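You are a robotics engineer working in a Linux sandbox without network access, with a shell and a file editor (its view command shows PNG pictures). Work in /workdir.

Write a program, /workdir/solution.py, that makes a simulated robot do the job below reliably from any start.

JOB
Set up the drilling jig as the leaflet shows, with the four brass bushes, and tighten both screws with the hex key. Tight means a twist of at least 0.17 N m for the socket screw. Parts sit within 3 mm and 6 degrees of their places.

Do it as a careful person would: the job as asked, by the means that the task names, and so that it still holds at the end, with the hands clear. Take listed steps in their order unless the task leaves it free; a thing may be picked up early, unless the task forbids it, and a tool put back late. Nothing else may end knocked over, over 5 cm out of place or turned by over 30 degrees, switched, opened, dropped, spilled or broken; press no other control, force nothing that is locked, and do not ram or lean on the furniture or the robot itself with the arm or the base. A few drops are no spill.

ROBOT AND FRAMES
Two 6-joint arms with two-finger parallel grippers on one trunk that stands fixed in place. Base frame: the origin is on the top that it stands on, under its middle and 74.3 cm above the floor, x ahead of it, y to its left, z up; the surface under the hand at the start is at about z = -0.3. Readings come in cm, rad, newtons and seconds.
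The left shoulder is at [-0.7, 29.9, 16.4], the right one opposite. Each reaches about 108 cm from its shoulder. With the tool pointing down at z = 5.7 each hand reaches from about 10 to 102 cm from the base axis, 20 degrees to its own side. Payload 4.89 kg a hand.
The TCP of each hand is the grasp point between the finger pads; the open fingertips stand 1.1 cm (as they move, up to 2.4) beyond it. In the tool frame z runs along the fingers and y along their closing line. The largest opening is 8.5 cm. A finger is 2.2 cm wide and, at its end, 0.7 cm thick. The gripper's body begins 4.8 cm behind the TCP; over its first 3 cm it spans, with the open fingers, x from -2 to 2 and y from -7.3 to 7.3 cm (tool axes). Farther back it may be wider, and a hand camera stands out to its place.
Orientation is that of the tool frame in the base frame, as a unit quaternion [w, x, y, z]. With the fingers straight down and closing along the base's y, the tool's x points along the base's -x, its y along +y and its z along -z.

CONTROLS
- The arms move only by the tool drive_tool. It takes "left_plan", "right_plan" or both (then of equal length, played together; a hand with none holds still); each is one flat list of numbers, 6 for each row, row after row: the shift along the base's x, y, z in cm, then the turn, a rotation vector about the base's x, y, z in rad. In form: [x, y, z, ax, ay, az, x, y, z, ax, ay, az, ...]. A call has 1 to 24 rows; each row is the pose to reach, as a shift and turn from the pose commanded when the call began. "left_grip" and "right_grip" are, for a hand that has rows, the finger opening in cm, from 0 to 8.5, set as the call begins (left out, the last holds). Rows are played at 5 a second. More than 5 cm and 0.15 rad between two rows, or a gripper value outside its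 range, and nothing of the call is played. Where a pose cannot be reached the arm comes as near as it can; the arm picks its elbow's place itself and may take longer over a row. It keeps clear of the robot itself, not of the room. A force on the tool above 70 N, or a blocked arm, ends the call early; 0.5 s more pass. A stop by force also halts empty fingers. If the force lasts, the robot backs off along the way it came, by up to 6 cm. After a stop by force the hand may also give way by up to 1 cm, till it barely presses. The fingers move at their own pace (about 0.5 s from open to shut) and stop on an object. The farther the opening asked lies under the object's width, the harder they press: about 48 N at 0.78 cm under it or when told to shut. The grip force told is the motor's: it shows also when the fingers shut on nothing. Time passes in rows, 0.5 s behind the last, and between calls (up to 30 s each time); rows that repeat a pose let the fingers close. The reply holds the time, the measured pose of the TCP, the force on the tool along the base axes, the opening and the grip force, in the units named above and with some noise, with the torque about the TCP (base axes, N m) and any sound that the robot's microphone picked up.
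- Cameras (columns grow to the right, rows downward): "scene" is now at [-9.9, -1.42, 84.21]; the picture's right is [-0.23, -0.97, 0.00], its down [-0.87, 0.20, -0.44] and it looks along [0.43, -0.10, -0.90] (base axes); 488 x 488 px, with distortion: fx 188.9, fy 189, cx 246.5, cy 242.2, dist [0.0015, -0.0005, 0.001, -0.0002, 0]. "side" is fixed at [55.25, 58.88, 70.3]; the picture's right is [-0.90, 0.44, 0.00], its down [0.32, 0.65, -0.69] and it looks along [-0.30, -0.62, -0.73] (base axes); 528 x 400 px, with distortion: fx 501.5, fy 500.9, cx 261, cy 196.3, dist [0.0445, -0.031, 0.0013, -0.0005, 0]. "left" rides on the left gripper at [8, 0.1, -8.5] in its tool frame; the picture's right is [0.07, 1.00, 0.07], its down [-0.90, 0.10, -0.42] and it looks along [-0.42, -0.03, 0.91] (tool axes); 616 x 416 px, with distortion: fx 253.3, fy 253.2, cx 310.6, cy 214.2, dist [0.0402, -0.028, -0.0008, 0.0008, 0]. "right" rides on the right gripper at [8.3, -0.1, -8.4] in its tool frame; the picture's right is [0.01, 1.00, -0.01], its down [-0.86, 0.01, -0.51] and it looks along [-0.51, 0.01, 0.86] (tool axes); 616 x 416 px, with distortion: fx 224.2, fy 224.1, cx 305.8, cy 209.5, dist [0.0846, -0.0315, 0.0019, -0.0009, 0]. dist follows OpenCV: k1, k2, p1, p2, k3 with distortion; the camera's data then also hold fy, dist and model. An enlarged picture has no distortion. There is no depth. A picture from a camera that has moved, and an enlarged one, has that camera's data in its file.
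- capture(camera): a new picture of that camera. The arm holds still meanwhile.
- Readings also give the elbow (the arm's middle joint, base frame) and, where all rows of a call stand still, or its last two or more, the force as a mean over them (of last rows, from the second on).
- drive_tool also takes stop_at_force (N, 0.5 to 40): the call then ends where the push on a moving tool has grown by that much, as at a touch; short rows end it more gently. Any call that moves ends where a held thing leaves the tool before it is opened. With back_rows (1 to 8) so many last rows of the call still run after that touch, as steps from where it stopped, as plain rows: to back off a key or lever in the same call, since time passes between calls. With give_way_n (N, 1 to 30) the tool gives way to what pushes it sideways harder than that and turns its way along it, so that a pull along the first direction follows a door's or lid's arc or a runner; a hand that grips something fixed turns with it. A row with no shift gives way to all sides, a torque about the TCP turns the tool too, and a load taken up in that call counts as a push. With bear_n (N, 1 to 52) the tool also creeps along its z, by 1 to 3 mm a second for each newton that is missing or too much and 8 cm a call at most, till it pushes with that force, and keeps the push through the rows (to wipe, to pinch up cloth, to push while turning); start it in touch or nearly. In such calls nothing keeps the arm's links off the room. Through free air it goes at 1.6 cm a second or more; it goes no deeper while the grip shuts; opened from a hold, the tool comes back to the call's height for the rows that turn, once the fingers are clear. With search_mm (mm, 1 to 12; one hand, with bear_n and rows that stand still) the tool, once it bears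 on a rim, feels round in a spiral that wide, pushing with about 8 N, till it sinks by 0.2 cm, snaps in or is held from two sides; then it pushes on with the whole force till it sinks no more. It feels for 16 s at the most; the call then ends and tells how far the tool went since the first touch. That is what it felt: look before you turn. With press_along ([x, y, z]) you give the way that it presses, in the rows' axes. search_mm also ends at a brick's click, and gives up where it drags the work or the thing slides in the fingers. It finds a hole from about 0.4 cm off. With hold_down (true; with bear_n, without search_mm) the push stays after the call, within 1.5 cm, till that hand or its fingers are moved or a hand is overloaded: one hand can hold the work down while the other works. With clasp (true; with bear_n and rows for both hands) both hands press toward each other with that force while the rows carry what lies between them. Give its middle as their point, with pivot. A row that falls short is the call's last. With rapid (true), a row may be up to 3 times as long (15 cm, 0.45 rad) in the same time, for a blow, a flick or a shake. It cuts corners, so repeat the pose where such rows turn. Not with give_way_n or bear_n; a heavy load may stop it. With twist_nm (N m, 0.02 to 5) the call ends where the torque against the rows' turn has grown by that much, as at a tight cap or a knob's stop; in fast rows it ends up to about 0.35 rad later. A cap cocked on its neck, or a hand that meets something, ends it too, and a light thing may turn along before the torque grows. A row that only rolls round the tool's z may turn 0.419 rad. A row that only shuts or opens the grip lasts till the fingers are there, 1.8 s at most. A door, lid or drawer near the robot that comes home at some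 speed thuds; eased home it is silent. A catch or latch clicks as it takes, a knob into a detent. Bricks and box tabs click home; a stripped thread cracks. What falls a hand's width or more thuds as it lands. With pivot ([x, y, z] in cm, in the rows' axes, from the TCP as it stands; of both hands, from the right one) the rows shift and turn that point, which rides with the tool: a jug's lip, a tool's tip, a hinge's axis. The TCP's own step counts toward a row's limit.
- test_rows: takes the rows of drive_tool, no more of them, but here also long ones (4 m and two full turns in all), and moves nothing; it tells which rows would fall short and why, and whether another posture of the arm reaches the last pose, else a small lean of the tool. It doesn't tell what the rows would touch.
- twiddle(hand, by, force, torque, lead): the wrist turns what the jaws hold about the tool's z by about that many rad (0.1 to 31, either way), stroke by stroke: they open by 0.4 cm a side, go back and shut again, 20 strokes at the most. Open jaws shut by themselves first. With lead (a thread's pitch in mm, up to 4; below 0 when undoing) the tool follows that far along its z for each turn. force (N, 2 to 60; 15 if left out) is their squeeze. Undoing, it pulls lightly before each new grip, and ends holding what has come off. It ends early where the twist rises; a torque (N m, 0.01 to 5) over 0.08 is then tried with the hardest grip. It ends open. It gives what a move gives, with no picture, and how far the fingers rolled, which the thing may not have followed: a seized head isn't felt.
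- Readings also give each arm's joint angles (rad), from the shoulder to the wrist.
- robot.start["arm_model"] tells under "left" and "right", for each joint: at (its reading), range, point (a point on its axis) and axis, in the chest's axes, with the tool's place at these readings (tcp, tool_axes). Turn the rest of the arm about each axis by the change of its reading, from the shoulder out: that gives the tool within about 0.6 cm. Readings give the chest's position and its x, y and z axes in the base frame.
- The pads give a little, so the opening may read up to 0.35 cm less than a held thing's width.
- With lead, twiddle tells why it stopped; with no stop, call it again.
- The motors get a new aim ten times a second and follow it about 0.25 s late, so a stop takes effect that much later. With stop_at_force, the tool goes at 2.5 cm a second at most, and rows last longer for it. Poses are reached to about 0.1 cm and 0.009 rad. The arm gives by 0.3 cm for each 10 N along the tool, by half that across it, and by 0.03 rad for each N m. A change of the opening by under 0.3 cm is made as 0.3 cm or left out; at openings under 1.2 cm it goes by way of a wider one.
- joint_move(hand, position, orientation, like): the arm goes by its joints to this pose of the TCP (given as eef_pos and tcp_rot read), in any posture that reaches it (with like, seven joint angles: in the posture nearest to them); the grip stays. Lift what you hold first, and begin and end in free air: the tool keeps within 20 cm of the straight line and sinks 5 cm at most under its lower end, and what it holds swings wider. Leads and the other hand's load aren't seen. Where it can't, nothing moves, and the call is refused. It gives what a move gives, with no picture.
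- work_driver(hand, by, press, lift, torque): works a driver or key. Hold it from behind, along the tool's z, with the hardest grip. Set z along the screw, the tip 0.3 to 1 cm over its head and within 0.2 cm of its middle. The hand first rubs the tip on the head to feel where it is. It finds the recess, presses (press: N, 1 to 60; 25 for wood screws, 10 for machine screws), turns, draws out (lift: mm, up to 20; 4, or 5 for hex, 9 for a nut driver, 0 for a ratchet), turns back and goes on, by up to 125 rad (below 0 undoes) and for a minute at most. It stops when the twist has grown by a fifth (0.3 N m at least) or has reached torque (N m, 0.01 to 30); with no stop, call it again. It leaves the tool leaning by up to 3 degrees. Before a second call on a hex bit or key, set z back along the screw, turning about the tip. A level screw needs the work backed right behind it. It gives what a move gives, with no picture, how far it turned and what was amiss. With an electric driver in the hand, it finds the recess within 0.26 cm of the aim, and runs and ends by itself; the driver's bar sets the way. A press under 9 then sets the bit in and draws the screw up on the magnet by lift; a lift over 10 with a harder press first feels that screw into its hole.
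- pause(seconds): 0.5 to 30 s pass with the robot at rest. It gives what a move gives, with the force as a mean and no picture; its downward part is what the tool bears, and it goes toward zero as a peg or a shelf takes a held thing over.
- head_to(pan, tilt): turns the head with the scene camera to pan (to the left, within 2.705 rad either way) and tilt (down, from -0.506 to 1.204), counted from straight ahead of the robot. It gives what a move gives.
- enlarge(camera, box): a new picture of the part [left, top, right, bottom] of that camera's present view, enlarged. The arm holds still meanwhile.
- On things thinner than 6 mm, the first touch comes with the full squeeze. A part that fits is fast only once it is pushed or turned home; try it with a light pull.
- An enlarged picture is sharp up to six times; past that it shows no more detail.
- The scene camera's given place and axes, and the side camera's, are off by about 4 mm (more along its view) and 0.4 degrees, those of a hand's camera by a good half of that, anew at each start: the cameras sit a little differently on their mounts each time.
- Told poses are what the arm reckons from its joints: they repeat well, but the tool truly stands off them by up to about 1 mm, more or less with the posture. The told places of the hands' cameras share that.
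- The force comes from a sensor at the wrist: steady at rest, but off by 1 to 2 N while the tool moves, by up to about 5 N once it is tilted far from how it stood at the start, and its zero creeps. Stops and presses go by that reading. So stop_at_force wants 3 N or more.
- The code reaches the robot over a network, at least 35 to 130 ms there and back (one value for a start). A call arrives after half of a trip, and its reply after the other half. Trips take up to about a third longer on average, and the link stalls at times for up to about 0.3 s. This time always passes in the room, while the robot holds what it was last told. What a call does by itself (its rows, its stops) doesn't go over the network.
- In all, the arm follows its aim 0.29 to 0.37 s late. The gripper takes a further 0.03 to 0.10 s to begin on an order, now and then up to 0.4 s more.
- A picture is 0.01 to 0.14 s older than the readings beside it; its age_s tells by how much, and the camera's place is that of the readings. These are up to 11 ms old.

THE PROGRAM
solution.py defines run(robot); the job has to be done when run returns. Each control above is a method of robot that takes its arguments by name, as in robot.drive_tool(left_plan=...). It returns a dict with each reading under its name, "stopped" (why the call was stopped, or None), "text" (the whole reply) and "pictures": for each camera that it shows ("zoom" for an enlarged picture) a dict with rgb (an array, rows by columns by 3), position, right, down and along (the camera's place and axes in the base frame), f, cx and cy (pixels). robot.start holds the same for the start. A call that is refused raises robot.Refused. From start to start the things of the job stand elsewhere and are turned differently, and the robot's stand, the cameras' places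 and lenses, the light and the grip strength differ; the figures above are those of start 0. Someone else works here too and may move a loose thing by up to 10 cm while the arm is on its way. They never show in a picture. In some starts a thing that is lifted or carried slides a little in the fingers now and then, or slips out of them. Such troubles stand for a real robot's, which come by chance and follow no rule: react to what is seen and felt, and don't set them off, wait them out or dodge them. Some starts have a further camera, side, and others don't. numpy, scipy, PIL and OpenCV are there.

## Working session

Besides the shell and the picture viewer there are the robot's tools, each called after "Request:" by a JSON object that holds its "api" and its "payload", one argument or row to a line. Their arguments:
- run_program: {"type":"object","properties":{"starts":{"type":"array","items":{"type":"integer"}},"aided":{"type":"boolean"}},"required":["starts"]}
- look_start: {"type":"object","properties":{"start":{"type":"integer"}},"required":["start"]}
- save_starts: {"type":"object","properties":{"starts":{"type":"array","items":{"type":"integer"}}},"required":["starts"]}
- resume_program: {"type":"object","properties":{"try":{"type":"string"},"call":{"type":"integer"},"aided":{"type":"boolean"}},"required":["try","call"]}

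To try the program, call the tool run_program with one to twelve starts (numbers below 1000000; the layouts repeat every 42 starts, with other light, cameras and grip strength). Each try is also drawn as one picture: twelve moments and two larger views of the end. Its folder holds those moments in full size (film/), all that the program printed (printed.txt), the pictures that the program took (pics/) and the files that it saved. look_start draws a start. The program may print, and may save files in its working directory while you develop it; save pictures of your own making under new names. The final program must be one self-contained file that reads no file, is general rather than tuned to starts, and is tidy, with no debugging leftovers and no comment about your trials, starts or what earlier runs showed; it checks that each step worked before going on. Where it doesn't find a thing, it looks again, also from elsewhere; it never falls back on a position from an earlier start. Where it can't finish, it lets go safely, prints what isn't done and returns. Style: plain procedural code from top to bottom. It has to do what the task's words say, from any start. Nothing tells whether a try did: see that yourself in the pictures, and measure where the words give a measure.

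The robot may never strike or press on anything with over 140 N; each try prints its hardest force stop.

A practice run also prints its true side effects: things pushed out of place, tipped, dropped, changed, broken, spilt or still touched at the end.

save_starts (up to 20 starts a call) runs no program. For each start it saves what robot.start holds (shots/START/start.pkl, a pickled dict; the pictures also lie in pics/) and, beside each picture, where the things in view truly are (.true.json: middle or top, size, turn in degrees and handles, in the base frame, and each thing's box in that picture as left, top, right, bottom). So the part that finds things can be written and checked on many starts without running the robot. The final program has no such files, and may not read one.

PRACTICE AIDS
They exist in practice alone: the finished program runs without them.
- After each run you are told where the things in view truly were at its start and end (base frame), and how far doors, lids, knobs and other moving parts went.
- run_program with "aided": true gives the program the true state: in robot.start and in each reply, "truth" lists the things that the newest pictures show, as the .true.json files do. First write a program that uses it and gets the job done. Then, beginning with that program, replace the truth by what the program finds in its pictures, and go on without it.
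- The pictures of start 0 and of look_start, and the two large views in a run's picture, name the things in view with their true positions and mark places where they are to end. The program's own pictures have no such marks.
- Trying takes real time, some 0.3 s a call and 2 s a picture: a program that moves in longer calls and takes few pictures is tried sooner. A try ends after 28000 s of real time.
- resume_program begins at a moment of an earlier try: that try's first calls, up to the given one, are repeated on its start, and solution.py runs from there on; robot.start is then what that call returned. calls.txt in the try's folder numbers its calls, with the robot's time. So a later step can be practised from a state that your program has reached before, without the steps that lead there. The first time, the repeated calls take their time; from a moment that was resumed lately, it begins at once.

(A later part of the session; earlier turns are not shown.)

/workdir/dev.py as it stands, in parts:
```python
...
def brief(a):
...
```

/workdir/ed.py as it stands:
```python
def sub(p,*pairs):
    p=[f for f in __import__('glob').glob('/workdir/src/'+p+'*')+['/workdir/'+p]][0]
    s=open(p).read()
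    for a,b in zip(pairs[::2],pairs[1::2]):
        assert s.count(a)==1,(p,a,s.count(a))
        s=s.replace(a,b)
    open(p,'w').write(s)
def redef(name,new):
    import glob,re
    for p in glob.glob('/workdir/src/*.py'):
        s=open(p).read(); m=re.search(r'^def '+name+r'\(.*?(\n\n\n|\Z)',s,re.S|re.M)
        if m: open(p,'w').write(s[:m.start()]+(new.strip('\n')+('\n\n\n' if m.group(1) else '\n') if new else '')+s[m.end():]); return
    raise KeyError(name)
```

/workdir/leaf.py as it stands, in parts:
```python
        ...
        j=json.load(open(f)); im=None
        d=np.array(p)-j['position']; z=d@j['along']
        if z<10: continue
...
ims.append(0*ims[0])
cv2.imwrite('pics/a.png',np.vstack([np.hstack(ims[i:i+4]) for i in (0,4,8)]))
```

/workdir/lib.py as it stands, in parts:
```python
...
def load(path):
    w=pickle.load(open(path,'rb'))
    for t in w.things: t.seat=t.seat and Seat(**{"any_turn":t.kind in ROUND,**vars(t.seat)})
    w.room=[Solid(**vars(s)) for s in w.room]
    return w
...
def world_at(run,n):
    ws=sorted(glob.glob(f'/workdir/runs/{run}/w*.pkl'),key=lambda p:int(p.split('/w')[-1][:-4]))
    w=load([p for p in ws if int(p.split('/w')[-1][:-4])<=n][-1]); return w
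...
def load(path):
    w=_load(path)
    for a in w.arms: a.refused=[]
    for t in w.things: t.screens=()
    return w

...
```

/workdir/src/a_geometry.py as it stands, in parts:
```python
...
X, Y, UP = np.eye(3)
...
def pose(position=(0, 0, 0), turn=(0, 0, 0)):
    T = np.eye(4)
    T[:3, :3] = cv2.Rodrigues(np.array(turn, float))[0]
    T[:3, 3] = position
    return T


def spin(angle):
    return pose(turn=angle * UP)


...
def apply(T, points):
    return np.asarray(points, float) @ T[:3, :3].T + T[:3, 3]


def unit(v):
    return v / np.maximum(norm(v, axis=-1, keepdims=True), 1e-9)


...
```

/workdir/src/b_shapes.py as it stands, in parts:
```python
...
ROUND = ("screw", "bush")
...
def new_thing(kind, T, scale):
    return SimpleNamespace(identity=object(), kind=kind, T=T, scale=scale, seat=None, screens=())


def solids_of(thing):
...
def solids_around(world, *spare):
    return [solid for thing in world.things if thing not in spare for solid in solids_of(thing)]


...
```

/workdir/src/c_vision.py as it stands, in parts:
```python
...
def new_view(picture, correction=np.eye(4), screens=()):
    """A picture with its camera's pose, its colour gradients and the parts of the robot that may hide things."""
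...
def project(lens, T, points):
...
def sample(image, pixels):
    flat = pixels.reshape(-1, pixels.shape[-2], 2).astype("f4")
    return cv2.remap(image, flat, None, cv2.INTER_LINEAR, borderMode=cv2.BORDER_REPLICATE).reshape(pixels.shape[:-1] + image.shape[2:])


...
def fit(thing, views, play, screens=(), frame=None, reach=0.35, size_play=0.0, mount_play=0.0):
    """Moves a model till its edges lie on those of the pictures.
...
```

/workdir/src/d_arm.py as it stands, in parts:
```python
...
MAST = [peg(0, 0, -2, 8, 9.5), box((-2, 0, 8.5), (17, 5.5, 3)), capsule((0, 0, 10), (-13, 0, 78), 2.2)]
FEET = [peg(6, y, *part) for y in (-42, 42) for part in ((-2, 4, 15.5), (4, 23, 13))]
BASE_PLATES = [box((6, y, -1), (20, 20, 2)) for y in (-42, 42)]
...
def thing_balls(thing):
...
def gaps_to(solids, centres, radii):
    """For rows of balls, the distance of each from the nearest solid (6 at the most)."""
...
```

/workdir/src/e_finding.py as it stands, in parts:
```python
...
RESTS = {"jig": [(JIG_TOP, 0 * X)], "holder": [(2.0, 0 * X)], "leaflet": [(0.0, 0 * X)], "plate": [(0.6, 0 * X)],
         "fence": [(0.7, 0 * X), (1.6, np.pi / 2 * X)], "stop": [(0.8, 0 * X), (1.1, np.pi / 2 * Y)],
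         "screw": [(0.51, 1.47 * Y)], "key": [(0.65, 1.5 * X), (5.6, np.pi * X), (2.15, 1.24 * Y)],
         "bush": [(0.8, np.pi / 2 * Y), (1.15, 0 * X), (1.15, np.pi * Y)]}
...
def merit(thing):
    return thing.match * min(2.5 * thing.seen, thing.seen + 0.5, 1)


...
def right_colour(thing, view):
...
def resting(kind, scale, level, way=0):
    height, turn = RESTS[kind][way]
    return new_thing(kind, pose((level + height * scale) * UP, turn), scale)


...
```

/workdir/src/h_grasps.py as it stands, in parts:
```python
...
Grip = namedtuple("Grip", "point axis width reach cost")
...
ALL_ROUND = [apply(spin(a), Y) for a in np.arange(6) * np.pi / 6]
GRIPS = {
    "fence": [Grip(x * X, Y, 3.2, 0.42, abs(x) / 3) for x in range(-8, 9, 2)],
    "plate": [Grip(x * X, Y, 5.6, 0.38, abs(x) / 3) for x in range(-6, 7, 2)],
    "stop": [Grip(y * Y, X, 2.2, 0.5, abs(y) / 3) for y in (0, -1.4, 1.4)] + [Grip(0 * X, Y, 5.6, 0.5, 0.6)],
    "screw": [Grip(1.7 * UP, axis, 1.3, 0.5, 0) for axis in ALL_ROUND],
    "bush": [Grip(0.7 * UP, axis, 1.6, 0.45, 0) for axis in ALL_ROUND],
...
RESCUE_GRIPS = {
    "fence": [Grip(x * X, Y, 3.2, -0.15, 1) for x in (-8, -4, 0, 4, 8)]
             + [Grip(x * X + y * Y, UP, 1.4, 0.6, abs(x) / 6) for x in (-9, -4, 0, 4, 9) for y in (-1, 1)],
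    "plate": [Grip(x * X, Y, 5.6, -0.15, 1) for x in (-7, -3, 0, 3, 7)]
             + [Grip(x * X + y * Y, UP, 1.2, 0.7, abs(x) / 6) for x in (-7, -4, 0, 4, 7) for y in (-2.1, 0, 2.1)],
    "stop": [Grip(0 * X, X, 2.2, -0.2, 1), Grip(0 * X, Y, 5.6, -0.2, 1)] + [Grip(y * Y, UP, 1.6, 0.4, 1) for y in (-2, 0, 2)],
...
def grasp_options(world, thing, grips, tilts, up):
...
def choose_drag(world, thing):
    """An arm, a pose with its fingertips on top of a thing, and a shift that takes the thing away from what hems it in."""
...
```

```bash
cd /workdir && cat src/h_grasps.py
```

```text
# ---------------------------------------------------------------- planning grasps

# point: what comes between the pads. reach: how far below it the fingers go. cost: how much worse than the best grip.
Grip = namedtuple("Grip", "point axis width reach cost")

AWKWARD = 5
ALL_ROUND = [apply(spin(a), Y) for a in np.arange(6) * np.pi / 6]
GRIPS = {
    "fence": [Grip(x * X, Y, 3.2, 0.42, abs(x) / 3) for x in range(-8, 9, 2)],
    "plate": [Grip(x * X, Y, 5.6, 0.38, abs(x) / 3) for x in range(-6, 7, 2)],
    "stop": [Grip(y * Y, X, 2.2, 0.5, abs(y) / 3) for y in (0, -1.4, 1.4)] + [Grip(0 * X, Y, 5.6, 0.5, 0.6)],
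    "screw": [Grip(1.7 * UP, axis, 1.3, 0.5, 0) for axis in ALL_ROUND],
    "bush": [Grip(0.7 * UP, axis, 1.6, 0.45, 0) for axis in ALL_ROUND],
    "key": [Grip(4.5 * UP, X, 7.2, 2.8, 0)],
}

# Further grips, for things that have fallen into a corner or lean on something.
RESCUE_GRIPS = {
    "fence": [Grip(x * X, Y, 3.2, -0.15, 1) for x in (-8, -4, 0, 4, 8)]
             + [Grip(x * X + y * Y, UP, 1.4, 0.6, abs(x) / 6) for x in (-9, -4, 0, 4, 9) for y in (-1, 1)],
    "plate": [Grip(x * X, Y, 5.6, -0.15, 1) for x in (-7, -3, 0, 3, 7)]
             + [Grip(x * X + y * Y, UP, 1.2, 0.7, abs(x) / 6) for x in (-7, -4, 0, 4, 7) for y in (-2.1, 0, 2.1)],
    "stop": [Grip(0 * X, X, 2.2, -0.2, 1), Grip(0 * X, Y, 5.6, -0.2, 1)] + [Grip(y * Y, UP, 1.6, 0.4, 1) for y in (-2, 0, 2)],
    "screw": [Grip(z * UP, Y, width, 0.35, 1) for z, width in ((-2.4, 0.8), (-1.6, 0.8), (-0.7, 0.8), (2.6, 1.3))]
             + [Grip(-1.6 * UP, axis, 0.8, 0.3, 1) for axis in ALL_ROUND[1:]]
             + [Grip(y * Y, unit(np.array([0.1, skew, 1])), 4.2, 0.3, 1.5 + abs(y) + abs(skew))
                for skew, aside in ((0, 0.95), (0.2, 0.8), (-0.2, 0.8), (0.4, 0.5), (-0.4, 0.5), (0.6, 0.25), (-0.6, 0.25))
                for y in np.linspace(-aside, aside, 5)],
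    "bush": [Grip(z * UP, axis, width, 0.4, 0.7) for z, width in ((0.85, 1.6), (-0.4, 1.6), (-0.85, 1.0)) for axis in ALL_ROUND]
            + [Grip(0 * UP, UP, 2.3, 0.3, 1)],
    "key": [Grip(4.5 * UP, X, 7.2, 0.6, 1), Grip(4.5 * UP, Y, 2.0, 1.0, 1)] + [Grip(z * UP, X, 0.66, 0.3, 2.3 - z / 2) for z in (0.5, -1, -2.5)],
}

# How far aslant a thing may be let go on the table, to tip into its usual rest: the lift of its middle, and its turn.
LEANS = {"fence": (1.15, 0.8 * X), "plate": (2.0, 0.8 * X), "stop": (0.8, 0.8 * Y), "bush": (0.5, 0.55 * Y)}


def grasps(thing, grip, tilts, up):
    """Tool poses that take a thing by this grip, leaning from up by each of the tilts about the closing line."""
    poses = []
    for y in np.outer((1, -1), thing.T[:3, :3] @ grip.axis):
        for tilt in tilts if abs(y[2]) < 0.9 else ():
            z = apply(pose(turn=tilt * y), unit((y @ up) * y - up))
            x = np.cross(y, z)
            reach = grip.reach * thing.scale
            from_edge = min(1.1, 0.5 * reach / (abs(np.sin(tilt)) + 1e-6))
            from_tip = (reach - from_edge * abs(np.sin(tilt))) / np.cos(tilt)
            T = pose(apply(thing.T, grip.point * thing.scale) + np.sign(x[2]) * (1.1 - from_edge) * x
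                     - (fingertip(grip.width * thing.scale) - from_tip) * z)
            T[:3, :3] = np.c_[x, y, z]
            poses.append(T)
    return np.reshape(poses, (-1, 4, 4))


def backed(T, share=1.0):
    """The poses from which the tool comes in to, and leaves, the given ones."""
    T = np.array(T)
    T[..., :3, 3] += share * (2 * UP - 5.5 * T[..., :3, 2])
    return T


def seatings(kind, seat):
    """All the poses in which a thing sits properly in a seat; on the table, also those from which it tips into them."""
    turns = [spin(k * np.pi / 12) for k in range(24 if seat.any_turn else 1)]
    turns += [pose(turn=np.pi * axis) for axis in (X, Y, UP) if kind in ("fence", "stop")]
    up = seat.support.T[2, :3]
    if seat.support.kind == "table" and kind in LEANS and up @ resting(kind, 1, 0).T[2, :3] > 0.9:
        lift, lean = LEANS[kind]
        turns += [pose(lift * up, side * lean) @ T for side in (-1, 1) for T in turns]
    return seat_pose(seat) @ np.array(turns)


def letting_go(thing, seat):
    """Where the fingers let go. If they would meet the support before the thing is down, it slides the last of the way."""
    early = 0.6 if seat.support.kind == "table" else {("screw", "plate"): 1.3, ("bush", "holder"): 0.65}.get((thing.kind, seat.support.kind), 0)
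    return seat._replace(place=tuple(seat.place + early * seat.support.T[2, :3]), depth=max(seat.depth - early, 0))


def pose_costs(world, arm, thing, poses, opening, rise):
    """How awkward it is to work with the fingers at each of these poses; infinite where it can't be done."""
    balls = hand_balls(opening)
    gap = np.where(poses[:, 2, 2] < -0.34, 9.0, -9.0)
    for way, close in ((poses, True), (backed(poses, 0.2), True), (backed(poses), False), (raised(poses, rise + 4), False)):
        open_ = gap > 0
        if not open_.any():
            return np.full(len(poses), np.inf)
        q = joints_for(arm.hand, way[open_])
        gap[open_] = np.minimum(gap[open_], clearance(world, arm, q, balls, [thing], close)) * (q[:, 2] > WORKING_BEND)
    q = joints_for(arm.hand, poses)
    near_limit = np.maximum(0.3 - np.minimum(q - JOINT_LOW, JOINT_HIGH - q), 0).sum(1)
    return np.where(gap > 0, 4 * np.exp(-np.abs(gap) / 0.7) + 3 * near_limit + 1.2 * np.arccos(np.clip(-poses[:, 2, 2], -1, 1)) ** 2, np.inf)


def best_seating(world, arm, thing, held, width, seat):
    """The cheapest way to bring a thing, held in the given way, into a seat: its cost and the tool's pose."""
    poses = seatings(thing.kind, seat) @ inv(held)
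    costs = pose_costs(world, arm, thing, poses, width + 0.6, seat.depth)
    if np.isfinite(costs).any():
        above = clearance(world, arm, joints_for(arm.hand, raised(poses, seat.depth + 4)), load_balls(thing, held), [thing])
        costs[above < 0.3] = np.inf
    if thing.kind == "key" and seat.support.kind == "plate":
        costs = np.max([np.roll(costs, k) for k in range(-4, 5)], 0)
    return costs.min(), poses[costs.argmin()]


def grasp_options(world, thing, grips, tilts, up):
    options = []
    for rank, arm in enumerate(world.arms):
        for grip, room in itertools.product(grips, (1.4, 0.6)):
            poses = grasps(thing, grip, tilts, up)
            width = grip.width * thing.scale
            opening = min(width + room, 8.5)
            costs = pose_costs(world, arm, thing, poses, opening, thing.seat.depth if thing.seat else 0)
            costs += grip.cost + 0.8 * rank + 0.3 / room + 0.5 * np.abs(poses[:, 2, :2]).sum(1) + 0.05 * world.random.random(len(poses))
            costs += sum(2.5 * np.exp(-norm(poses[:, :3, 3] - miss, axis=1) / 2) for miss in world.misses)
            options += [SimpleNamespace(cost=cost, arm=arm, held=inv(T) @ thing.T, width=width, opening=opening)
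                        for cost, T in zip(costs, poses) if np.isfinite(cost)]
    return sorted(options, key=lambda option: option.cost)


def choose_grasp(world, thing, seat):
    """The arm and grasp with which a thing can best be taken and brought to a seat; None if there is none."""
    seat = letting_go(thing, seat)
    if thing.kind in ROUND:
        thing.T = thing.T @ spin(np.arctan2(-thing.T[2, 1], 1e-6 - thing.T[2, 0]))
    driving = thing.kind == "key" and seat.support.kind == "plate"
    tilts, up = ([0], thing.T[:3, 2]) if driving else (np.arange(-8, 9) * 0.15, UP)
    best, best_cost = None, np.inf
    for grips in (GRIPS[thing.kind], RESCUE_GRIPS[thing.kind]):
        for option in grasp_options(world, thing, grips, tilts, up):
            if option.cost + 0.4 > best_cost:
                break
            option.total = option.cost + 1.5 * best_seating(world, option.arm, thing, option.held, option.width, seat)[0]
            if option.total < best_cost:
                best, best_cost = option, option.total
        if best_cost < 4 or seat.support.kind not in ("table", "holder"):
            break
    return best


def extent(thing):
    return norm(thing_balls(thing)[:, :3] - thing.T[:3, 3], axis=1).max() + 1.5


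def free_stands(world, thing):
    seats = [seat for holder in loose_things(world, "holder") for seat in seats_on(holder, thing.kind) if not occupant(world, seat)]
    return [seat._replace(any_turn=True) for seat in seats]


def table_seats(world, thing, ways):
    """Free places on the table where a thing can be laid down in the given ways, the best first."""
    cells = grid_over((32, world.jig.T[1, 3]), (18, 48), 3).reshape(-1, 3) + world.floor * UP
    solids = solids_around(world, thing) + MAST + FEET + BASE_PLATES + world.room
    room = np.min([distance(solid, cells) for solid in solids], 0) - extent(thing)
    stretch = np.min([np.abs(norm(cells - SHOULDER * MIRROR[arm.hand], axis=1) - 55) + 10 * rank for rank, arm in enumerate(world.arms)], 0)
    order = np.argsort((stretch + norm(cells - thing.T[:3, 3], axis=1)) / 7 - np.minimum(room, 8))
    spots = [new_thing("table", pose(cell), 1) for cell in cells[order][(room > 0)[order] & in_sight(world.overview, cells[order], solids)]]
    return [Seat(new_thing("table", spot.T @ spin(yaw) @ resting(thing.kind, thing.scale, 0, way).T, 1), (0, 0, 0), 0, thing.kind in ROUND)
            for spot in apart(spots, 10)[:6] for way in ways for yaw in np.arange(1 if way and thing.kind == "bush" else 8) * np.pi / 4]


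def halfway_seat(world, thing, seat, spots, to_beat):
    """One of the spots, to which a thing can be brought and from which it can be brought on to the seat."""
    actual, best = (thing.T, thing.seat), None
    for spot in spots:
        thing.T, thing.seat = seat_pose(spot), spot
        onward = choose_grasp(world, thing, seat)
        thing.T, thing.seat = actual
        there = onward and onward.total < to_beat and choose_grasp(world, thing, spot)
        if there and there.total + onward.total < to_beat:
            best, to_beat = spot, there.total + onward.total
            if to_beat < there.cost + 3:
                break
    return best


def better_place(world, thing, seat, to_beat):
    """Where to put a thing next. A bush or the key has to be stood up, and may have to be laid ready for that first."""
    stands = table_seats(world, thing, [1]) if thing.kind == "bush" else []
    stands += free_stands(world, thing)
    beds = table_seats(world, thing, [0])
    spot = halfway_seat(world, thing, seat, stands or beds, to_beat)
    if spot or np.isfinite(to_beat):
        return spot
    anywhere = (bed for bed in sorted(beds, key=lambda _: world.random.random()) if choose_grasp(world, thing, bed))
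    return (stands and halfway_seat(world, thing, stands[0], beds, to_beat)) or next(anywhere, None)


def choose_drag(world, thing):
    """An arm, a pose with its fingertips on top of a thing, and a shift that takes the thing away from what hems it in."""
    balls, solids = thing_balls(thing), solids_around(world, thing) + MAST + FEET + world.room
    tops = apply(inv(thing.T), balls[:, :3] + np.outer(balls[:, 3], UP))[::len(balls) // 6 + 1] / thing.scale
    grips = [Grip(top, axis @ thing.T[:3, :3], 0, 0.02, -3 * top @ thing.T[2, :3]) for top in tops for axis in ALL_ROUND]
    options = grasp_options(world, thing, grips, np.arange(-3, 4) * 0.25, UP)[:60]
    ways = np.array([np.outer(range(1, 6), apply(spin(a), X)) for a in np.arange(24) * np.pi / 12])
    cramped = [np.exp(-gaps_to(solids, balls[:, :3] + way[:, None], balls[:, 3]).min(1) / 2).sum() for way in ways]
    lengthwise = np.abs(ways[:, 0] @ thing.T[:3, 2])
    for way in ways[np.argsort(cramped - lengthwise)[:8]]:
        for option in options:
            tool = thing.T @ inv(option.held)
            if np.isfinite(pose_costs(world, option.arm, thing, np.array([pose(step) @ tool for step in way]), 0, 0)).all():
                return option.arm, tool, pose(way[-1])
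    raise Trouble(f"there is no way to grasp the {thing.kind}")
```

```bash
cd /workdir && cat > seen.py <<'E'
import sys,glob,json,cv2,numpy as np
run=sys.argv[1]; p=np.array(eval(sys.argv[2])); lo,hi=eval(sys.argv[3]); most=int(sys.argv[4]); ims=[]
fs=[f for f in sorted(glob.glob(f'runs/{run}/pics/*.json'),key=lambda f:int(f.split('/')[-1].split('_')[0])) if lo<=int(f.split('/')[-1].split('_')[0])<=hi]
for f in fs:
    j=json.load(open(f)); d=p-j['position']; z=d@j['along']
    if z<5: continue
    u=j['cx']+j['f']*(d@j['right'])/z; v=j['cy']+j['f']*(d@j['down'])/z
    im=cv2.imread(f[:-4]+'png'); h,w=im.shape[:2]
    if 0<u<w and 0<v<h:
        im=cv2.resize(im,(400,270),interpolation=cv2.INTER_AREA); cv2.putText(im,f.split('/')[-1][:-5],(3,14),0,.5,(0,255,255),1); ims.append(im)
print(len(ims)); ims=[ims[int(i)] for i in np.linspace(0,len(ims)-1,most)]
cv2.imwrite('pics/a.png',np.vstack([np.hstack(ims[i:i+4]) for i in range(0,most,4)]))
E
python3 seen.py 054_start42034 "[37.8,-14.3,.4]" "(560,1200)" 12; awk 'NR>1{d=$2-p; if(d>14) printf "%s:%s(%s) ",$1,$4,int(d)} {p=$2}' runs/054_start42034/calls.txt
```

```text
83
181:test_rows(25) 309:work_driver(62) 389:work_driver(51) 411:work_driver(62) 498:work_driver(71) 522:work_driver(26) 577:work_driver(60) 601:work_driver(28) 759:drive_tool(30) 763:drive_tool(30) 767:drive_tool(30) 771:drive_tool(30) 775:drive_tool(30) 779:drive_tool(30) 783:drive_tool(30) 787:drive_tool(30) 791:drive_tool(30) 795:drive_tool(30) 1134:drive_tool(30) 1138:drive_tool(30) 1142:drive_tool(30) 
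```

View /workdir/pics/a.png

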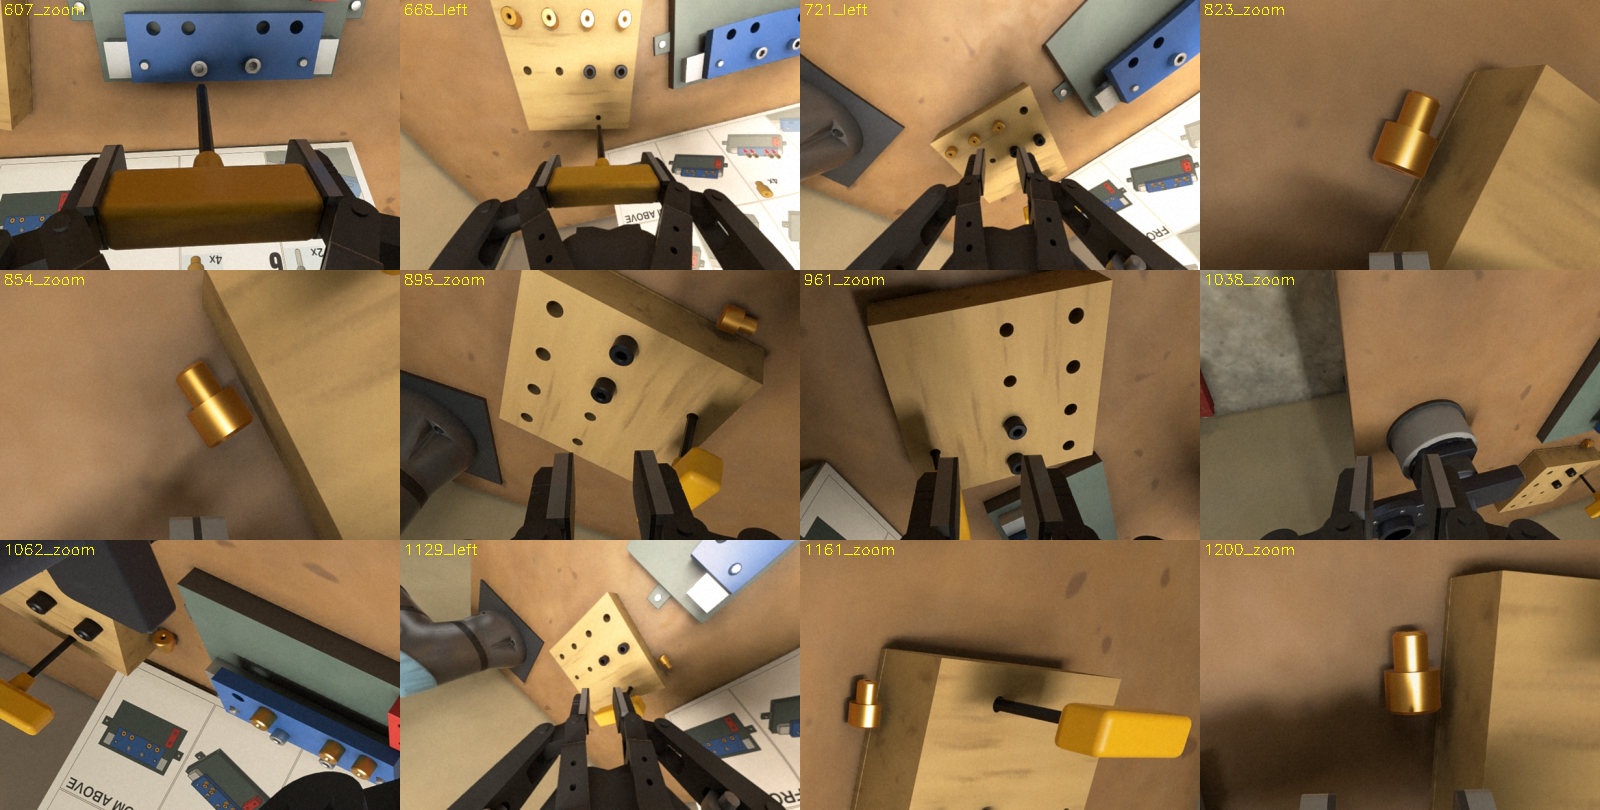

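```bash
cd /workdir && cat ds.py; nproc; sed -n '/^def hand_balls/,/^def route/p' src/d_arm.py; sed -n '/^def fingertip/,/^def hand_balls/p' src/d_arm.py | head -30; grep -n -A8 "^RESTS" src/b_shapes.py
```

```text
from lib import *
def mk(t,scale):
    k=NAMES.get(t['name'])
    return k and k not in('screw','leaflet') and new_thing(k,pose(t['centre'],np.radians(t['yaw'])*UP),scale)
def overviews():
    seen=set()
    for f in sorted(glob.glob('runs/*/w*.pkl'),key=lambda f:(-int(f[5:8]),len(f),f)):
        s=int(f.split('/')[1].split('start')[1])
        if s in seen: continue
        try: w=load(f); o=w.overview; o.lens
        except Exception as e: continue
        seen.add(s); v=new_view(o.lens,screens=[Solid(**vars(x)) if not isinstance(x,Solid) else x for x in o.screens]); v.n=f.split('/')[1]
        v.things=[t for t in w.things if t.kind!='screw']; v.floor=w.floor; v.scale=w.scale; v.centre=w.middle; v.half=(32,64)
        v.screws=[t for t in truth(s%42) if t['name']=='socket screw']; yield v
def handviews(pat,every=1):
    for f in sorted(glob.glob(f'runs/{pat}/v*.pkl'))[::every]:
        v=hv(f.split('/')[1],int(f.split('/v')[-1][:-4]))
        if v.held or v.T[2,2]>-.5: continue
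        v.n=f[5:-4]; v.scale=v.things[-1].scale; v.things=[t for t in v.things if t.kind!='screw' or t.T[2,2]>.9]
        d=(v.floor-v.eye[2])/v.T[2,2]; v.centre=v.eye+d*v.T[:3,2]; v.half=(min(26,d*330/v.lens['f']),)*2; v.px=d/v.lens['f']
        v.screws=[t for t in v.truth if t['name']=='socket screw' and t['tilt']>60]; yield v
def wides():
    seen=set()
    for f in sorted(glob.glob('runs/*/pics/0[01]*_scene.png'),reverse=True):
        s=int(f.split('/')[1].split('start')[1]); n=int(f.split('/')[-1][:3])
        if s in seen or n==0 or s==3 or int(f[5:8])<21: continue
        seen.add(s); L=json.load(open(f[:-3]+'json')); L={k:np.array(v) if isinstance(v,list) else v for k,v in L.items()}; L['rgb']=cv2.imread(f)[...,::-1].copy()
        v=new_view(L,screens=MAST+FEET+arm_solids('left',PARKED)+arm_solids('right',PARKED)); v.s=s; yield v
def at_starts():
    for s in range(42):
        st=pickle.load(open(f'shots/{s}/start.pkl','rb')); w=new_world(SimpleNamespace(start=st)); v=scene_view(w,st['pictures']['scene']); v.s=s; yield v
2
def hand_balls(opening):
    """The gripper and its camera as rows of centre and radius in the tool frame."""
    tip, half = fingertip(opening), opening / 2
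    finger = [(x, half + 0.72, tip - 0.75 - z, 0.72) for x in (-0.42, 0.42) for z in (0, 0.8, 1.6, 2.4)]
    finger += [(x, half + y, tip - 0.1, 0.1) for x in (-1.02, 1.02) for y in (0.1, 0.7)]
    finger += [(0, half + 1.3, tip - 4.6, 1.6), (0, half / 2 + 2.6, tip - 7, 2.5), (0, half / 4 + 4.6, -8, 2.5)]
    finger = np.array(finger)
    return np.vstack([finger, finger * [1, -1, 1, 1], [(0, 0, -7.5, 3), (5.5, 0, -11.5, 2), (8.7, 0, -9.5, 2.8)]])


def thing_balls(thing):
    balls = []
    for solid in solids_of(thing):
        half = solid.half + solid.pad
        radius = half[0] if solid.round else half.min()
        spans = [np.linspace(-h, h, int(1.6 + 1.6 * h / radius)) for h in np.maximum(half - radius, 0)]
        balls += [(*apply(solid.T, p), radius) for p in itertools.product(*spans)]
    return np.array(balls)


def arm_solids(hand, q):
    T, ends = arm_links(hand, q)
    hand = box((2.5, 0, -5), (16, 15, 15))
    return [capsule(a, b, r) for (a, b), r in zip(ends[0], LINK_RADII)] + [hand._replace(T=T[0] @ hand.T)]


def finger_solids(arm):
    tip, half = fingertip(arm.opening), arm.opening / 2
    parts = [part for side in (-1, 1) for part in (box((0, side * (half + 0.75), tip - 2), (2.3, 1.6, 4.1)),
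                                                   box((0, side * (half + 1.5), tip - 7), (3.4, 3.6, 6.4)))]
    return [part._replace(T=arm.T @ part.T) for part in parts + [box((0, 0, -9), (4, 15, 8.4))]]


def gaps_to(solids, centres, radii):
    """For rows of balls, the distance of each from the nearest solid (6 at the most)."""
    gaps = np.full(centres.shape[:2], 6.0)
    middle = centres.mean(0)
    spread = norm(centres - middle, axis=2).max(0) + radii + 6
    for solid in solids:
        near = distance(solid, middle) < spread
        if near.any():
            gaps[:, near] = np.minimum(gaps[:, near], distance(solid, centres[:, near]) - radii[near])
    return gaps


def clearance(world, arm, q, balls, spare=(), close_work=False):
    """For each row of joint angles, how far the arm and the balls that ride on its tool keep off everything.

    The other arm is taken as parked. In close work a small gap at the fingertips counts as a large one.
    Postures that the robot has refused count as obstacles, which grow with each refusal.
    """
    result = np.full(len(q), -9.0)
    valid = ~np.isnan(q[:, 0])
    if not valid.any():
        return result
    T, ends = arm_links(arm.hand, q[valid])
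    links = np.concatenate([np.linspace(ends[:, k, 0], ends[:, k, 1], n, axis=1) for k, n in enumerate(LINK_BALLS)], 1)
    centres = np.concatenate([links, balls[:, :3] @ T[:, :3, :3].transpose(0, 2, 1) + T[:, None, :3, 3]], 1)
    radii = np.r_[np.repeat(LINK_RADII, LINK_BALLS), balls[:, 3]]
    link = np.repeat(np.arange(9), [*LINK_BALLS, len(balls)])
    outer, large = link >= 3, radii > 1.2
    weight = np.where(close_work & ~large, 6, 1)
    parked = arm_solids(HANDS[arm.hand == "left"], PARKED)
    gaps = [gaps_to(world.room + MAST + solids_around(world, arm.held, *spare), centres, radii) * weight,
            (centres[:, :, 2] - radii - world.floor) * weight ** 2,
            3 * (gaps_to(FEET, centres[:, outer], radii[outer]) - np.where(large[outer], BODY_GAP, 0.7 * BODY_GAP)),
            3 * (gaps_to([HEAD] + parked, centres, radii) - BODY_GAP)]
    gaps += [norm((q[valid, None] - posture) * JOINT_LEVERS, axis=2) - 4 * len(arm.refused) for posture in arm.refused]
    for near, far, gap in ((link <= 1, large & (link >= 5), 4), (link == 3, large & (link >= 7), 2.5)):
        apart = norm(centres[:, near, None] - centres[:, None, far], axis=3) - radii[near, None] - radii[far]
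        gaps.append(3 * (apart.min(1) - gap))
    result[valid] = np.hstack(gaps).min(1)
    return result


def route(world, arm, goal, balls):
def fingertip(opening):
    """How far the fingertips stand beyond the TCP."""
    return np.sqrt(5.75 ** 2 - (opening / 2 - 0.55) ** 2) - 3.3


def hand_balls(opening):
```

```bash
cd /workdir && grep -n -A7 "^RESTS" src/*.py | cut -c1-200; cat > corner.py <<'E'
from lib import *
rng=np.random.default_rng(int(sys.argv[3]) if len(sys.argv)>3 else 1); kind=sys.argv[1]; N=int(sys.argv[2]); tilts=np.arange(-8,9)*.15
def cases(kind,N):
  for d in sorted(glob.glob('runs/051_*')):
    run=d.split('/')[1]; w=world_at(run,9999); w.misses=[]
    w.things=[t for t in w.things if t.kind!='bush']
    S=solids_around(w); H=[t for t in w.things if t.kind in('holder','jig')]; n=0
    while n<N:
        h=H[rng.integers(2)]; way=rng.integers(len(RESTS[kind])) if rng.random()<.3 else 0
        yaw=rng.uniform(0,6.3) if rng.random()<.5 else np.arctan2(h.T[1,0],h.T[0,0])+rng.integers(4)*np.pi/2+rng.normal()*.08
        t=new_thing(kind,pose(h.T[:3,3]*(1,1,0)+np.r_[rng.uniform(-15,15,2),0])@spin(yaw)@resting(kind,w.scale,w.floor,way).T,w.scale)
        b=thing_balls(t); g=gaps_to(S+MAST+FEET+BASE_PLATES,b[None,:,:3],b[:,3]).min(); gh=gaps_to(solids_of(h),b[None,:,:3],b[:,3]).min()
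        if 0.02<g and gh<.5: n+=1; yield run,w,t,h,way
if __name__=='__main__':
  res=[]
  for run,w,t,h,way in cases(kind,N):
    w.things.append(t)
    if kind in ROUND: t.T=t.T@spin(np.arctan2(-t.T[2,1],1e-6-t.T[2,0]))
    t0=time.time(); o=grasp_options(w,t,GRIPS[kind],tilts,UP) or grasp_options(w,t,RESCUE_GRIPS[kind],tilts,UP); r='grasp'
    if not o:
        try: choose_drag(w,t); r='drag'
        except Trouble: r='STUCK'
        print(run[9:],h.kind,way,apply(inv(h.T),t.T[:3,3])/w.scale,'ax',(inv(h.T)@t.T)[:3,2],r,'%.1fs'%(time.time()-t0),flush=True)
    res.append(r); w.things.remove(t)
  print(kind,{r:res.count(r) for r in set(res)})
E
(timeout 560 python3 corner.py bush 10 > /tmp/b.txt 2>&1 &) ; timeout 560 python3 corner.py screw 10 > /tmp/s.txt 2>&1; sleep 20; cat /tmp/b.txt /tmp/s.txt
```

```text
src/e_finding.py:4:RESTS = {"jig": [(JIG_TOP, 0 * X)], "holder": [(2.0, 0 * X)], "leaflet": [(0.0, 0 * X)], "plate": [(0.6, 0 * X)],
src/e_finding.py-5-         "fence": [(0.7, 0 * X), (1.6, np.pi / 2 * X)], "stop": [(0.8, 0 * X), (1.1, np.pi / 2 * Y)],
src/e_finding.py-6-         "screw": [(0.51, 1.47 * Y)], "key": [(0.65, 1.5 * X), (5.6, np.pi * X), (2.15, 1.24 * Y)],
src/e_finding.py-7-         "bush": [(0.8, np.pi / 2 * Y), (1.15, 0 * X), (1.15, np.pi * Y)]}
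src/e_finding.py-8-CERTAIN = 0.2
src/e_finding.py-9-TABLE_BACK = -7
src/e_finding.py-10-
src/e_finding.py-11-
126 jig 0 [-3.9   8.16 -0.05] ax [ 0.75 -0.66  0.  ] drag 1.1s
126 holder 0 [-9.31  3.06 -1.31] ax [0.8  0.61 0.  ] drag 0.7s
126 holder 0 [ 4.57 -8.89 -1.31] ax [ 0.9  -0.43  0.  ] drag 0.7s
126 holder 0 [ 0.83 -9.14 -1.31] ax [-1.   -0.08  0.  ] drag 0.9s
126 holder 1 [-9.06 -0.96 -0.96] ax [0. 0. 1.] drag 0.9s
126 holder 2 [-8.83  2.28 -0.96] ax [-0.  0. -1.] STUCK 0.9s
126 holder 0 [ 0.98 -9.08 -1.31] ax [-0.99  0.12  0.  ] drag 1.2s
130 jig 0 [11.93  3.12 -0.12] ax [0.08 1.   0.  ] drag 1.1s
130 holder 0 [ 9.17 -2.25 -1.17] ax [0.78 0.62 0.  ] drag 0.7s
130 holder 2 [-0.93 -8.87 -0.82] ax [-0.  0. -1.] drag 1.0s
130 jig 0 [ 4.69  8.03 -0.12] ax [-0.97 -0.23  0.  ] drag 1.1s
135 holder 0 [ 8.97 -3.84 -1.17] ax [0.18 0.98 0.  ] drag 0.7s
135 holder 0 [-3.24  9.4  -1.17] ax [-0.03 -1.    0.  ] STUCK 0.7s
135 holder 0 [ 9.28  3.8  -1.17] ax [-0.21 -0.98  0.  ] drag 0.8s
135 holder 0 [ 4.49  8.83 -1.17] ax [-0.99  0.15  0.  ] STUCK 1.2s
135 holder 2 [-0.83  9.08 -0.82] ax [ 0.  0. -1.] STUCK 0.9s
141 holder 0 [-8.93  0.66 -1.21] ax [0.02 1.   0.  ] STUCK 0.9s
141 jig 0 [-0.22  7.83 -0.13] ax [ 1.   -0.03  0.  ] drag 1.3s
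142 holder 0 [ 8.95 -0.03 -1.22] ax [0.04 1.   0.  ] drag 0.8s
142 jig 0 [-6.15  7.69 -0.03] ax [ 0.98 -0.21  0.  ] drag 1.0s
142 jig 0 [-2.2   7.62 -0.03] ax [-1.   -0.05  0.  ] drag 1.1s
142 holder 0 [-9.2   6.84 -1.22] ax [-0.76  0.65  0.  ] STUCK 0.8s
143 jig 0 [-4.89 -7.49 -0.16] ax [-0.9  -0.43  0.  ] drag 0.8s
143 holder 0 [ 1.58 -9.25 -1.16] ax [0.99 0.12 0.  ] drag 0.8s
143 holder 2 [-0.94 -9.27 -0.81] ax [ 0.  0. -1.] drag 0.6s
144 holder 0 [-4.16  9.75 -1.16] ax [ 0.02 -1.    0.  ] STUCK 0.9s
144 holder 0 [-9.01  4.7  -1.16] ax [0.2  0.98 0.  ] STUCK 0.7s
144 holder 2 [-8.85 -3.57 -0.81] ax [-0.  0. -1.] drag 0.9s
145 jig 0 [-4.08  7.94 -0.25] ax [0.74 0.68 0.  ] drag 1.0s
145 jig 0 [12.21  3.61 -0.25] ax [0.03 1.   0.  ] drag 1.0s
145 holder 2 [ 8.95  2.95 -0.94] ax [-0.  0. -1.] drag 0.9s
145 jig 0 [-12.48   2.45  -0.25] ax [-0.04  1.    0.  ] drag 1.1s
155 holder 0 [ 0.6   8.91 -1.32] ax [1.   0.09 0.  ] STUCK 0.7s
155 holder 0 [-5.09  9.22 -1.32] ax [-1.   -0.05  0.  ] STUCK 0.8s
155 jig 0 [ 7.89  8.12 -0.13] ax [-0.62  0.78  0.  ] drag 1.1s
165 holder 0 [ 9.32  4.51 -1.02] ax [-0.12  0.99  0.  ] drag 0.8s
165 jig 0 [ 6.29  7.58 -0.11] ax [-1.    0.07  0.  ] drag 0.9s
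165 holder 1 [ 4.46 -8.94 -0.67] ax [0. 0. 1.] drag 0.9s
165 holder 0 [-5.16 -9.15 -1.02] ax [1.   0.04 0.  ] drag 0.9s
166 holder 0 [-3.56 -8.98 -1.21] ax [ 0.86 -0.5   0.  ] drag 0.9s
166 holder 0 [ 9.13  4.43 -1.21] ax [-0.12 -0.99  0.  ] drag 0.7s
167 holder 0 [ 0.86  8.98 -1.2 ] ax [-1.  -0.1  0. ] STUCK 0.8s
167 jig 0 [-3.6   7.62 -0.14] ax [ 1.   -0.03  0.  ] drag 1.1s
167 holder 0 [ 8.98  6.65 -1.2 ] ax [0. 1. 0.] drag 0.8s
167 holder 1 [ 0.49 -9.18 -0.85] ax [0. 0. 1.] drag 0.9s
167 holder 0 [-4.58  9.15 -1.2 ] ax [-0.89  0.46  0.  ] STUCK 0.9s
167 holder 0 [ 9.36 -4.8  -1.2 ] ax [-0.73 -0.68  0.  ] drag 0.8s
bush {'drag': 35, 'STUCK': 12, 'grasp': 73}
165 holder 0 [-10.77  -8.02  -1.31] ax [ 0.98 -0.15  0.1 ] drag 2.3s
screw {'drag': 1, 'grasp': 119}
```

```bash
cd /workdir && python3 - <<'E'
from ed import *
sub('h_','''    "bush": [Grip(z * UP, axis, width, 0.4, 0.7) for z, width in ((0.85, 1.6), (-0.4, 1.6), (-0.85, 1.0)) for axis in ALL_ROUND]
            + [Grip(0 * UP, UP, 2.3, 0.3, 1)],
''','''    "bush": [Grip(z * UP, axis, width, 0.4, 0.7) for z, width in ((0.85, 1.6), (-0.4, 1.6), (-0.85, 1.0)) for axis in ALL_ROUND]
            + [Grip(0.4 * UP + aside * np.cross(axis, UP), axis, 1.6, 0.55, 2) for aside in (-0.7, 0.7) for axis in ALL_ROUND]
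            + [Grip(z * UP, Y, width, 0.55, 2) for z, width in ((1.5, 1.6), (-1.5, 1.0))]
            + [Grip(y * Y, unit(UP + skew * Y), 2.3 + abs(skew), 0.55, 1 + abs(y) + 2 * abs(skew))
               for skew in (0, 0.15, -0.15, 0.35, -0.35) for y in (0, 0.4, -0.4, 0.75, -0.75)],
''')
E
(timeout 560 python3 corner.py bush 10 > /tmp/b.txt 2>&1 &) ; timeout 560 python3 corner.py bush 10 2 > /tmp/s.txt 2>&1; sleep 15; cat /tmp/b.txt /tmp/s.txt; grep -n '"bush"' src/b_shapes.py | cut -c1-220
```

```text
126 holder 0 [ 4.57 -8.89 -1.31] ax [ 0.9  -0.43  0.  ] drag 1.5s
126 holder 0 [ 0.83 -9.14 -1.31] ax [-1.   -0.08  0.  ] drag 1.6s
126 holder 0 [ 0.98 -9.08 -1.31] ax [-0.99  0.12  0.  ] drag 1.5s
130 jig 0 [11.93  3.12 -0.12] ax [0.08 1.   0.  ] drag 1.8s
135 holder 0 [-3.24  9.4  -1.17] ax [-0.03 -1.    0.  ] STUCK 1.5s
bush {'STUCK': 1, 'drag': 4, 'grasp': 115}
130 holder 0 [-5.    9.37 -1.17] ax [-0.47 -0.88  0.  ] STUCK 1.6s
130 holder 1 [ 6.04 -9.1  -0.82] ax [0. 0. 1.] drag 1.1s
143 holder 2 [-9.18 -0.33 -0.81] ax [-0.  0. -1.] STUCK 1.0s
155 jig 0 [12.23 -2.75 -0.13] ax [-0.53  0.85  0.  ] drag 1.9s
155 holder 0 [ 3.86 -9.11 -1.32] ax [-0.84  0.54  0.  ] drag 1.8s
166 holder 0 [ 8.99  2.76 -1.21] ax [ 0.72 -0.69  0.  ] drag 1.4s
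bush {'STUCK': 2, 'grasp': 114, 'drag': 4}
29:    "bush": Shape([peg(0, 0, -0.05, 1.03, 1.6), peg(0, 0, -1.05, -0.05, 1.0)], [(0, 0, 1.15, 1.4), (0, 0, 1.15, 0.5), (0, 0, -1.15, 0.4)], 1, 0.15),
35:SHAPES["other bush"] = SHAPES["bush"]
36:ROUND = ("screw", "bush")
44:    ("bush", "plate"): ([(x, y, 0.65) for x, y in PLATE_SEATS], 1.1),
45:    ("bush", "holder"): ([(x, y, 2.05) for x, y in HOLDER_SEATS], 1.1),
```

```bash
cd /workdir && cat dev.py | cut -c1-260; ls -t exp | head -8; cat exp/$(ls -t exp | head -1) | cut -c1-240; sed -n 745,760p runs/054_start42034/calls.txt | tr '\n' ';'
```

```text
# ======== development wrapper (not part of the final program)
import pickle, time, traceback
np.set_printoptions(suppress=True,precision=2,linewidth=220)
G=globals(); NPIC=[0]; CALLS=[0]; W=[None]
def brief(a):
    if isinstance(a,SimpleNamespace):
        if hasattr(a,'kind'): return f"<{a.kind} {a.T[:3,3]} yaw {np.degrees(np.arctan2(a.T[1,0],a.T[0,0])):.1f} tilt {np.degrees(np.arccos(np.clip(a.T[2,2],-1,1))):.1f}"+(f" m{a.match:.2f} s{a.seen:.2f}" if hasattr(a,'match') else '')+">"
        return f'plan({a.arm.hand} {a.cost:.2f} {a.total:.2f} zin{a.held[2,:3]})' if hasattr(a,'total') else getattr(a,'hand','')
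    if isinstance(a,Seat): return f"seat({a.support.kind},{seat_pose(a)[:3,3]})"
    if isinstance(a,(list,tuple)): return '['+' '.join(brief(x) for x in a[:4])+']'
    if isinstance(a,np.ndarray): return f"{a[:3,3]}z{a[:3,2]}" if a.shape==(4,4) else str(a) if a.size<8 else 'arr'
    if isinstance(a,float): return f'{a:.2f}'
    return '' if isinstance(a,dict) else str(a)[:40]
def log(*a): print(f'[{CALLS[0]}]',*a,file=open('log.txt','a'))
def traced(name):
    if name not in G: return
    f=G[name]
    def g(*a,**k):
        try: r=f(*a,**k)
        except Trouble as e: log(name,*[brief(x) for x in a],'TROUBLE',str(e)[:200]); raise
        log(name,*[brief(x) for x in a],'->',brief(r)); return r
    g.__name__=name; G[name]=g
class Spy:
    def __init__(s,r): s.r=r; s.start=r.start; s.Refused=r.Refused; s.truth=[]
    def __getattr__(s,n):
        def f(**k):
            r=getattr(s.r,n)(**k); CALLS[0]+=1
            if r.get('pictures'): NPIC[0]+=1; s.truth=r.get('truth',[])
            extra={a:b for a,b in r.items() if a not in s.start and 'stopped in' not in a and 'allow a turn' not in a and 'mean force' not in a}
            if n in('work_driver','twiddle') or (n=='drive_tool' and (r['stopped'] or 'bear_n' in k)):
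                h=k.get('hand') or ('left' if 'left_plan' in k else 'right')
                log('  *',n,{a:b for a,b in k.items() if 'plan' not in a},'t',r['t'],(r['stopped'] or '').split('; the commanded')[0].replace('the force on the tool changed by as much as was asked','touch'),extra,r[h+'_eef_pos'],'F',r[h+'_contact_force'],'M',r
            return r
        return f
def overlay(view,things,name):
    im=view.rgb.copy()
    for t in things:
        p,_=outline(t,view.eye,.1)
        for u in project(view.lens,view.T,apply(t.T,p*t.scale)): cv2.circle(im,(int(round(u[0])),int(round(u[1]))),0,(0,255,0),-1)
    cv2.imwrite(f'v{CALLS[0]:03d}_{name}.png',im[...,::-1])
def save_world(world,name):
    d=dict(vars(world)); d['robot']=None; o=d.get('overview')
    if o: d['overview']=SimpleNamespace(**{k:v for k,v in vars(o).items() if k not in('tone','slopes')})
    P=pickle.Pickler(open(name+'.pkl','wb')); P.dispatch_table={Solid:lambda s:(SimpleNamespace,(),s._asdict()),Seat:lambda s:(SimpleNamespace,(),s._asdict())}; P.dump(SimpleNamespace(**d))
def load_world(robot,path):
    w=pickle.load(open(path,'rb')); w.robot=robot; read(w,robot.start)
    for t in w.things: t.seat=t.seat and Seat(**vars(t.seat))
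    w.room=[Solid(**vars(s)) for s in w.room]
    for a in w.arms: a.aim=a.T; a.refused=[]; a.trail=getattr(a,'trail',[])
    return w
_hv=hand_view
def hand_view(world,arm,*a,**k):
    v=_hv(world,arm,*a,**k)
    pickle.dump(dict(lens=v.lens,mount=arm.mount,arm={k:getattr(arm,k) for k in('hand','T','opening')},things=[(t.kind,t.T,t.scale,t is arm.held) for t in world.things],floor=world.floor,truth=world.robot.truth),open(f'v{CALLS[0]:03d}.pkl','wb'))
    return v
_cg=choose_grasp
def choose_grasp(*a):
    r=_cg(*a)
    if traceback.extract_stack()[-2].name=='pick': log('  grasp',brief(a[1]),brief(r))
    return r
for n in 'choose_drag drag_clear find examine search_by_hand forget pick measure_grip put tighten install better_place free_hand'.split(): traced(n)
_run=run; _persist=persist
def persist(world,step,*a):
    save_world(world,f'w{CALLS[0]}'); log('==',step.__name__,*[x for x in a if isinstance(x,str)]); return _persist(world,step,*a)
def run2(robot): _run(Spy(robot))
def run(robot):
    try: run2(robot)
    except Exception: log(traceback.format_exc()); print("CRASH")
def resume(robot):
    best=None
    import glob
    for p in glob.glob('/workdir/runs/*/w*.pkl'):
        if p.split('/')[-2][:3] not in RUNS: continue
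        w=pickle.load(open(p,'rb'))
        d=sum(norm(a.T[:3,3]-robot.start[a.hand+'_eef_pos']) for a in w.arms)
        if not best or d<best[0]: best=d,p
    CALLS[0]=int(best[1].split('/w')[-1][:-4]); log('resume',best)
    return load_world(robot,best[1])
e28.py
e23.py
z_run_workdriver.py
e22.py
e21.py
e20.py
e7.py
e8.py

def run2(robot):
    robot=Spy(robot); world=new_world(robot); survey(world); persist(world,get_bearings)
    for kind in ('stop','screw','fence','plate','bush'):
        try:
            t=locate(world,kind)
            if kind=='bush':
                spot=table_seats(world,t,[1])[0]; arm=pick(world,t,spot); carry_to(world,arm,spot)
                shift_to(world,arm,arm.T@pose(turn=.6*Y)); forget(world,t); release(world,arm); t=locate(world,kind)
            examine(world,t); a=t.T[:3,3].copy(); drag_clear(world,t); log('MOVED',kind,t.T[:3,3]-a)
        except Trouble as e: log('TROUBLE',e); free_hand(world)
    persist(world,park,*world.arms)
745 1360.2 s test_rows;746 1361.4 s drive_tool;747 1362.3 s drive_tool;748 1363.6 s drive_tool;749 1363.8 s test_rows;750 1368.3 s drive_tool;751 1368.4 s enlarge;752 1375.2 s enlarge;753 1375.5 s test_rows;754 1377.6 s drive_tool;755 1377.7 s enlarge;756 1380.9 s test_rows;757 1382.2 s drive_tool;758 1382.3 s enlarge;759 1413.2 s drive_tool;760 1413.5 s test_rows;
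```

```bash
cd /workdir && cat > glare.py <<'E'
from lib import *
def pic(f):
    L=json.load(open(f[:-3]+'json')); L={k:np.array(v) if isinstance(v,list) else v for k,v in L.items()}; L['rgb']=cv2.imread(f)[...,::-1].copy(); return L
if __name__=='__main__':
  for n in ('341','328','324','337'):
    v=new_view(pic(glob.glob(f'runs/054_start42037/pics/{n}*.png')[0]))
    t=new_thing('stop',pose((36,-49.9,.4),np.radians(41)*UP),.95)
    f=fit(t,[v],[.3,.3,.03,0,0,.05],[],reach=.3)
    tone=sample(v.tone,project(v.lens,v.T,apply(f.T,np.array([(.5,y,.7) for y in (-2,0,2)]))))
    print(n,brief(f),'%.2f'%merit(f),right_colour(f,v),(np.exp(tone)-40).round().tolist(),tone[:,0]-tone[:,1])
E
python3 glare.py; sed -n 12,14p src/e_finding.py
```

```text
341 <stop [ 35.87 -49.87   0.4 ] yaw 41.2 tilt 0.0 m1.00 s1.00> 1.00 False [[172.0, 114.0, 99.0], [181.0, 153.0, 142.0], [186.0, 166.0, 158.0]] [0.32 0.14 0.09]
328 <stop [ 35.87 -49.85   0.4 ] yaw 41.3 tilt 0.0 m1.00 s1.00> 1.00 False [[189.0, 125.0, 108.0], [201.0, 170.0, 156.0], [205.0, 185.0, 176.0]] [0.33 0.14 0.09]
324 <stop [ 35.93 -49.89   0.39] yaw 41.2 tilt 0.0 m0.83 s1.00> 0.83 True [[172.0, 100.0, 94.0], [181.0, 110.0, 108.0], [182.0, 114.0, 111.0]] [0.41 0.39 0.37]
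337 <stop [ 35.92 -49.9    0.36] yaw 41.3 tilt 0.0 m0.97 s1.00> 0.97 True [[141.0, 65.0, 52.0], [153.0, 72.0, 57.0], [157.0, 72.0, 60.0]] [0.55 0.54 0.56]
def merit(thing):
    return thing.match * min(2.5 * thing.seen, thing.seen + 0.5, 1)
```

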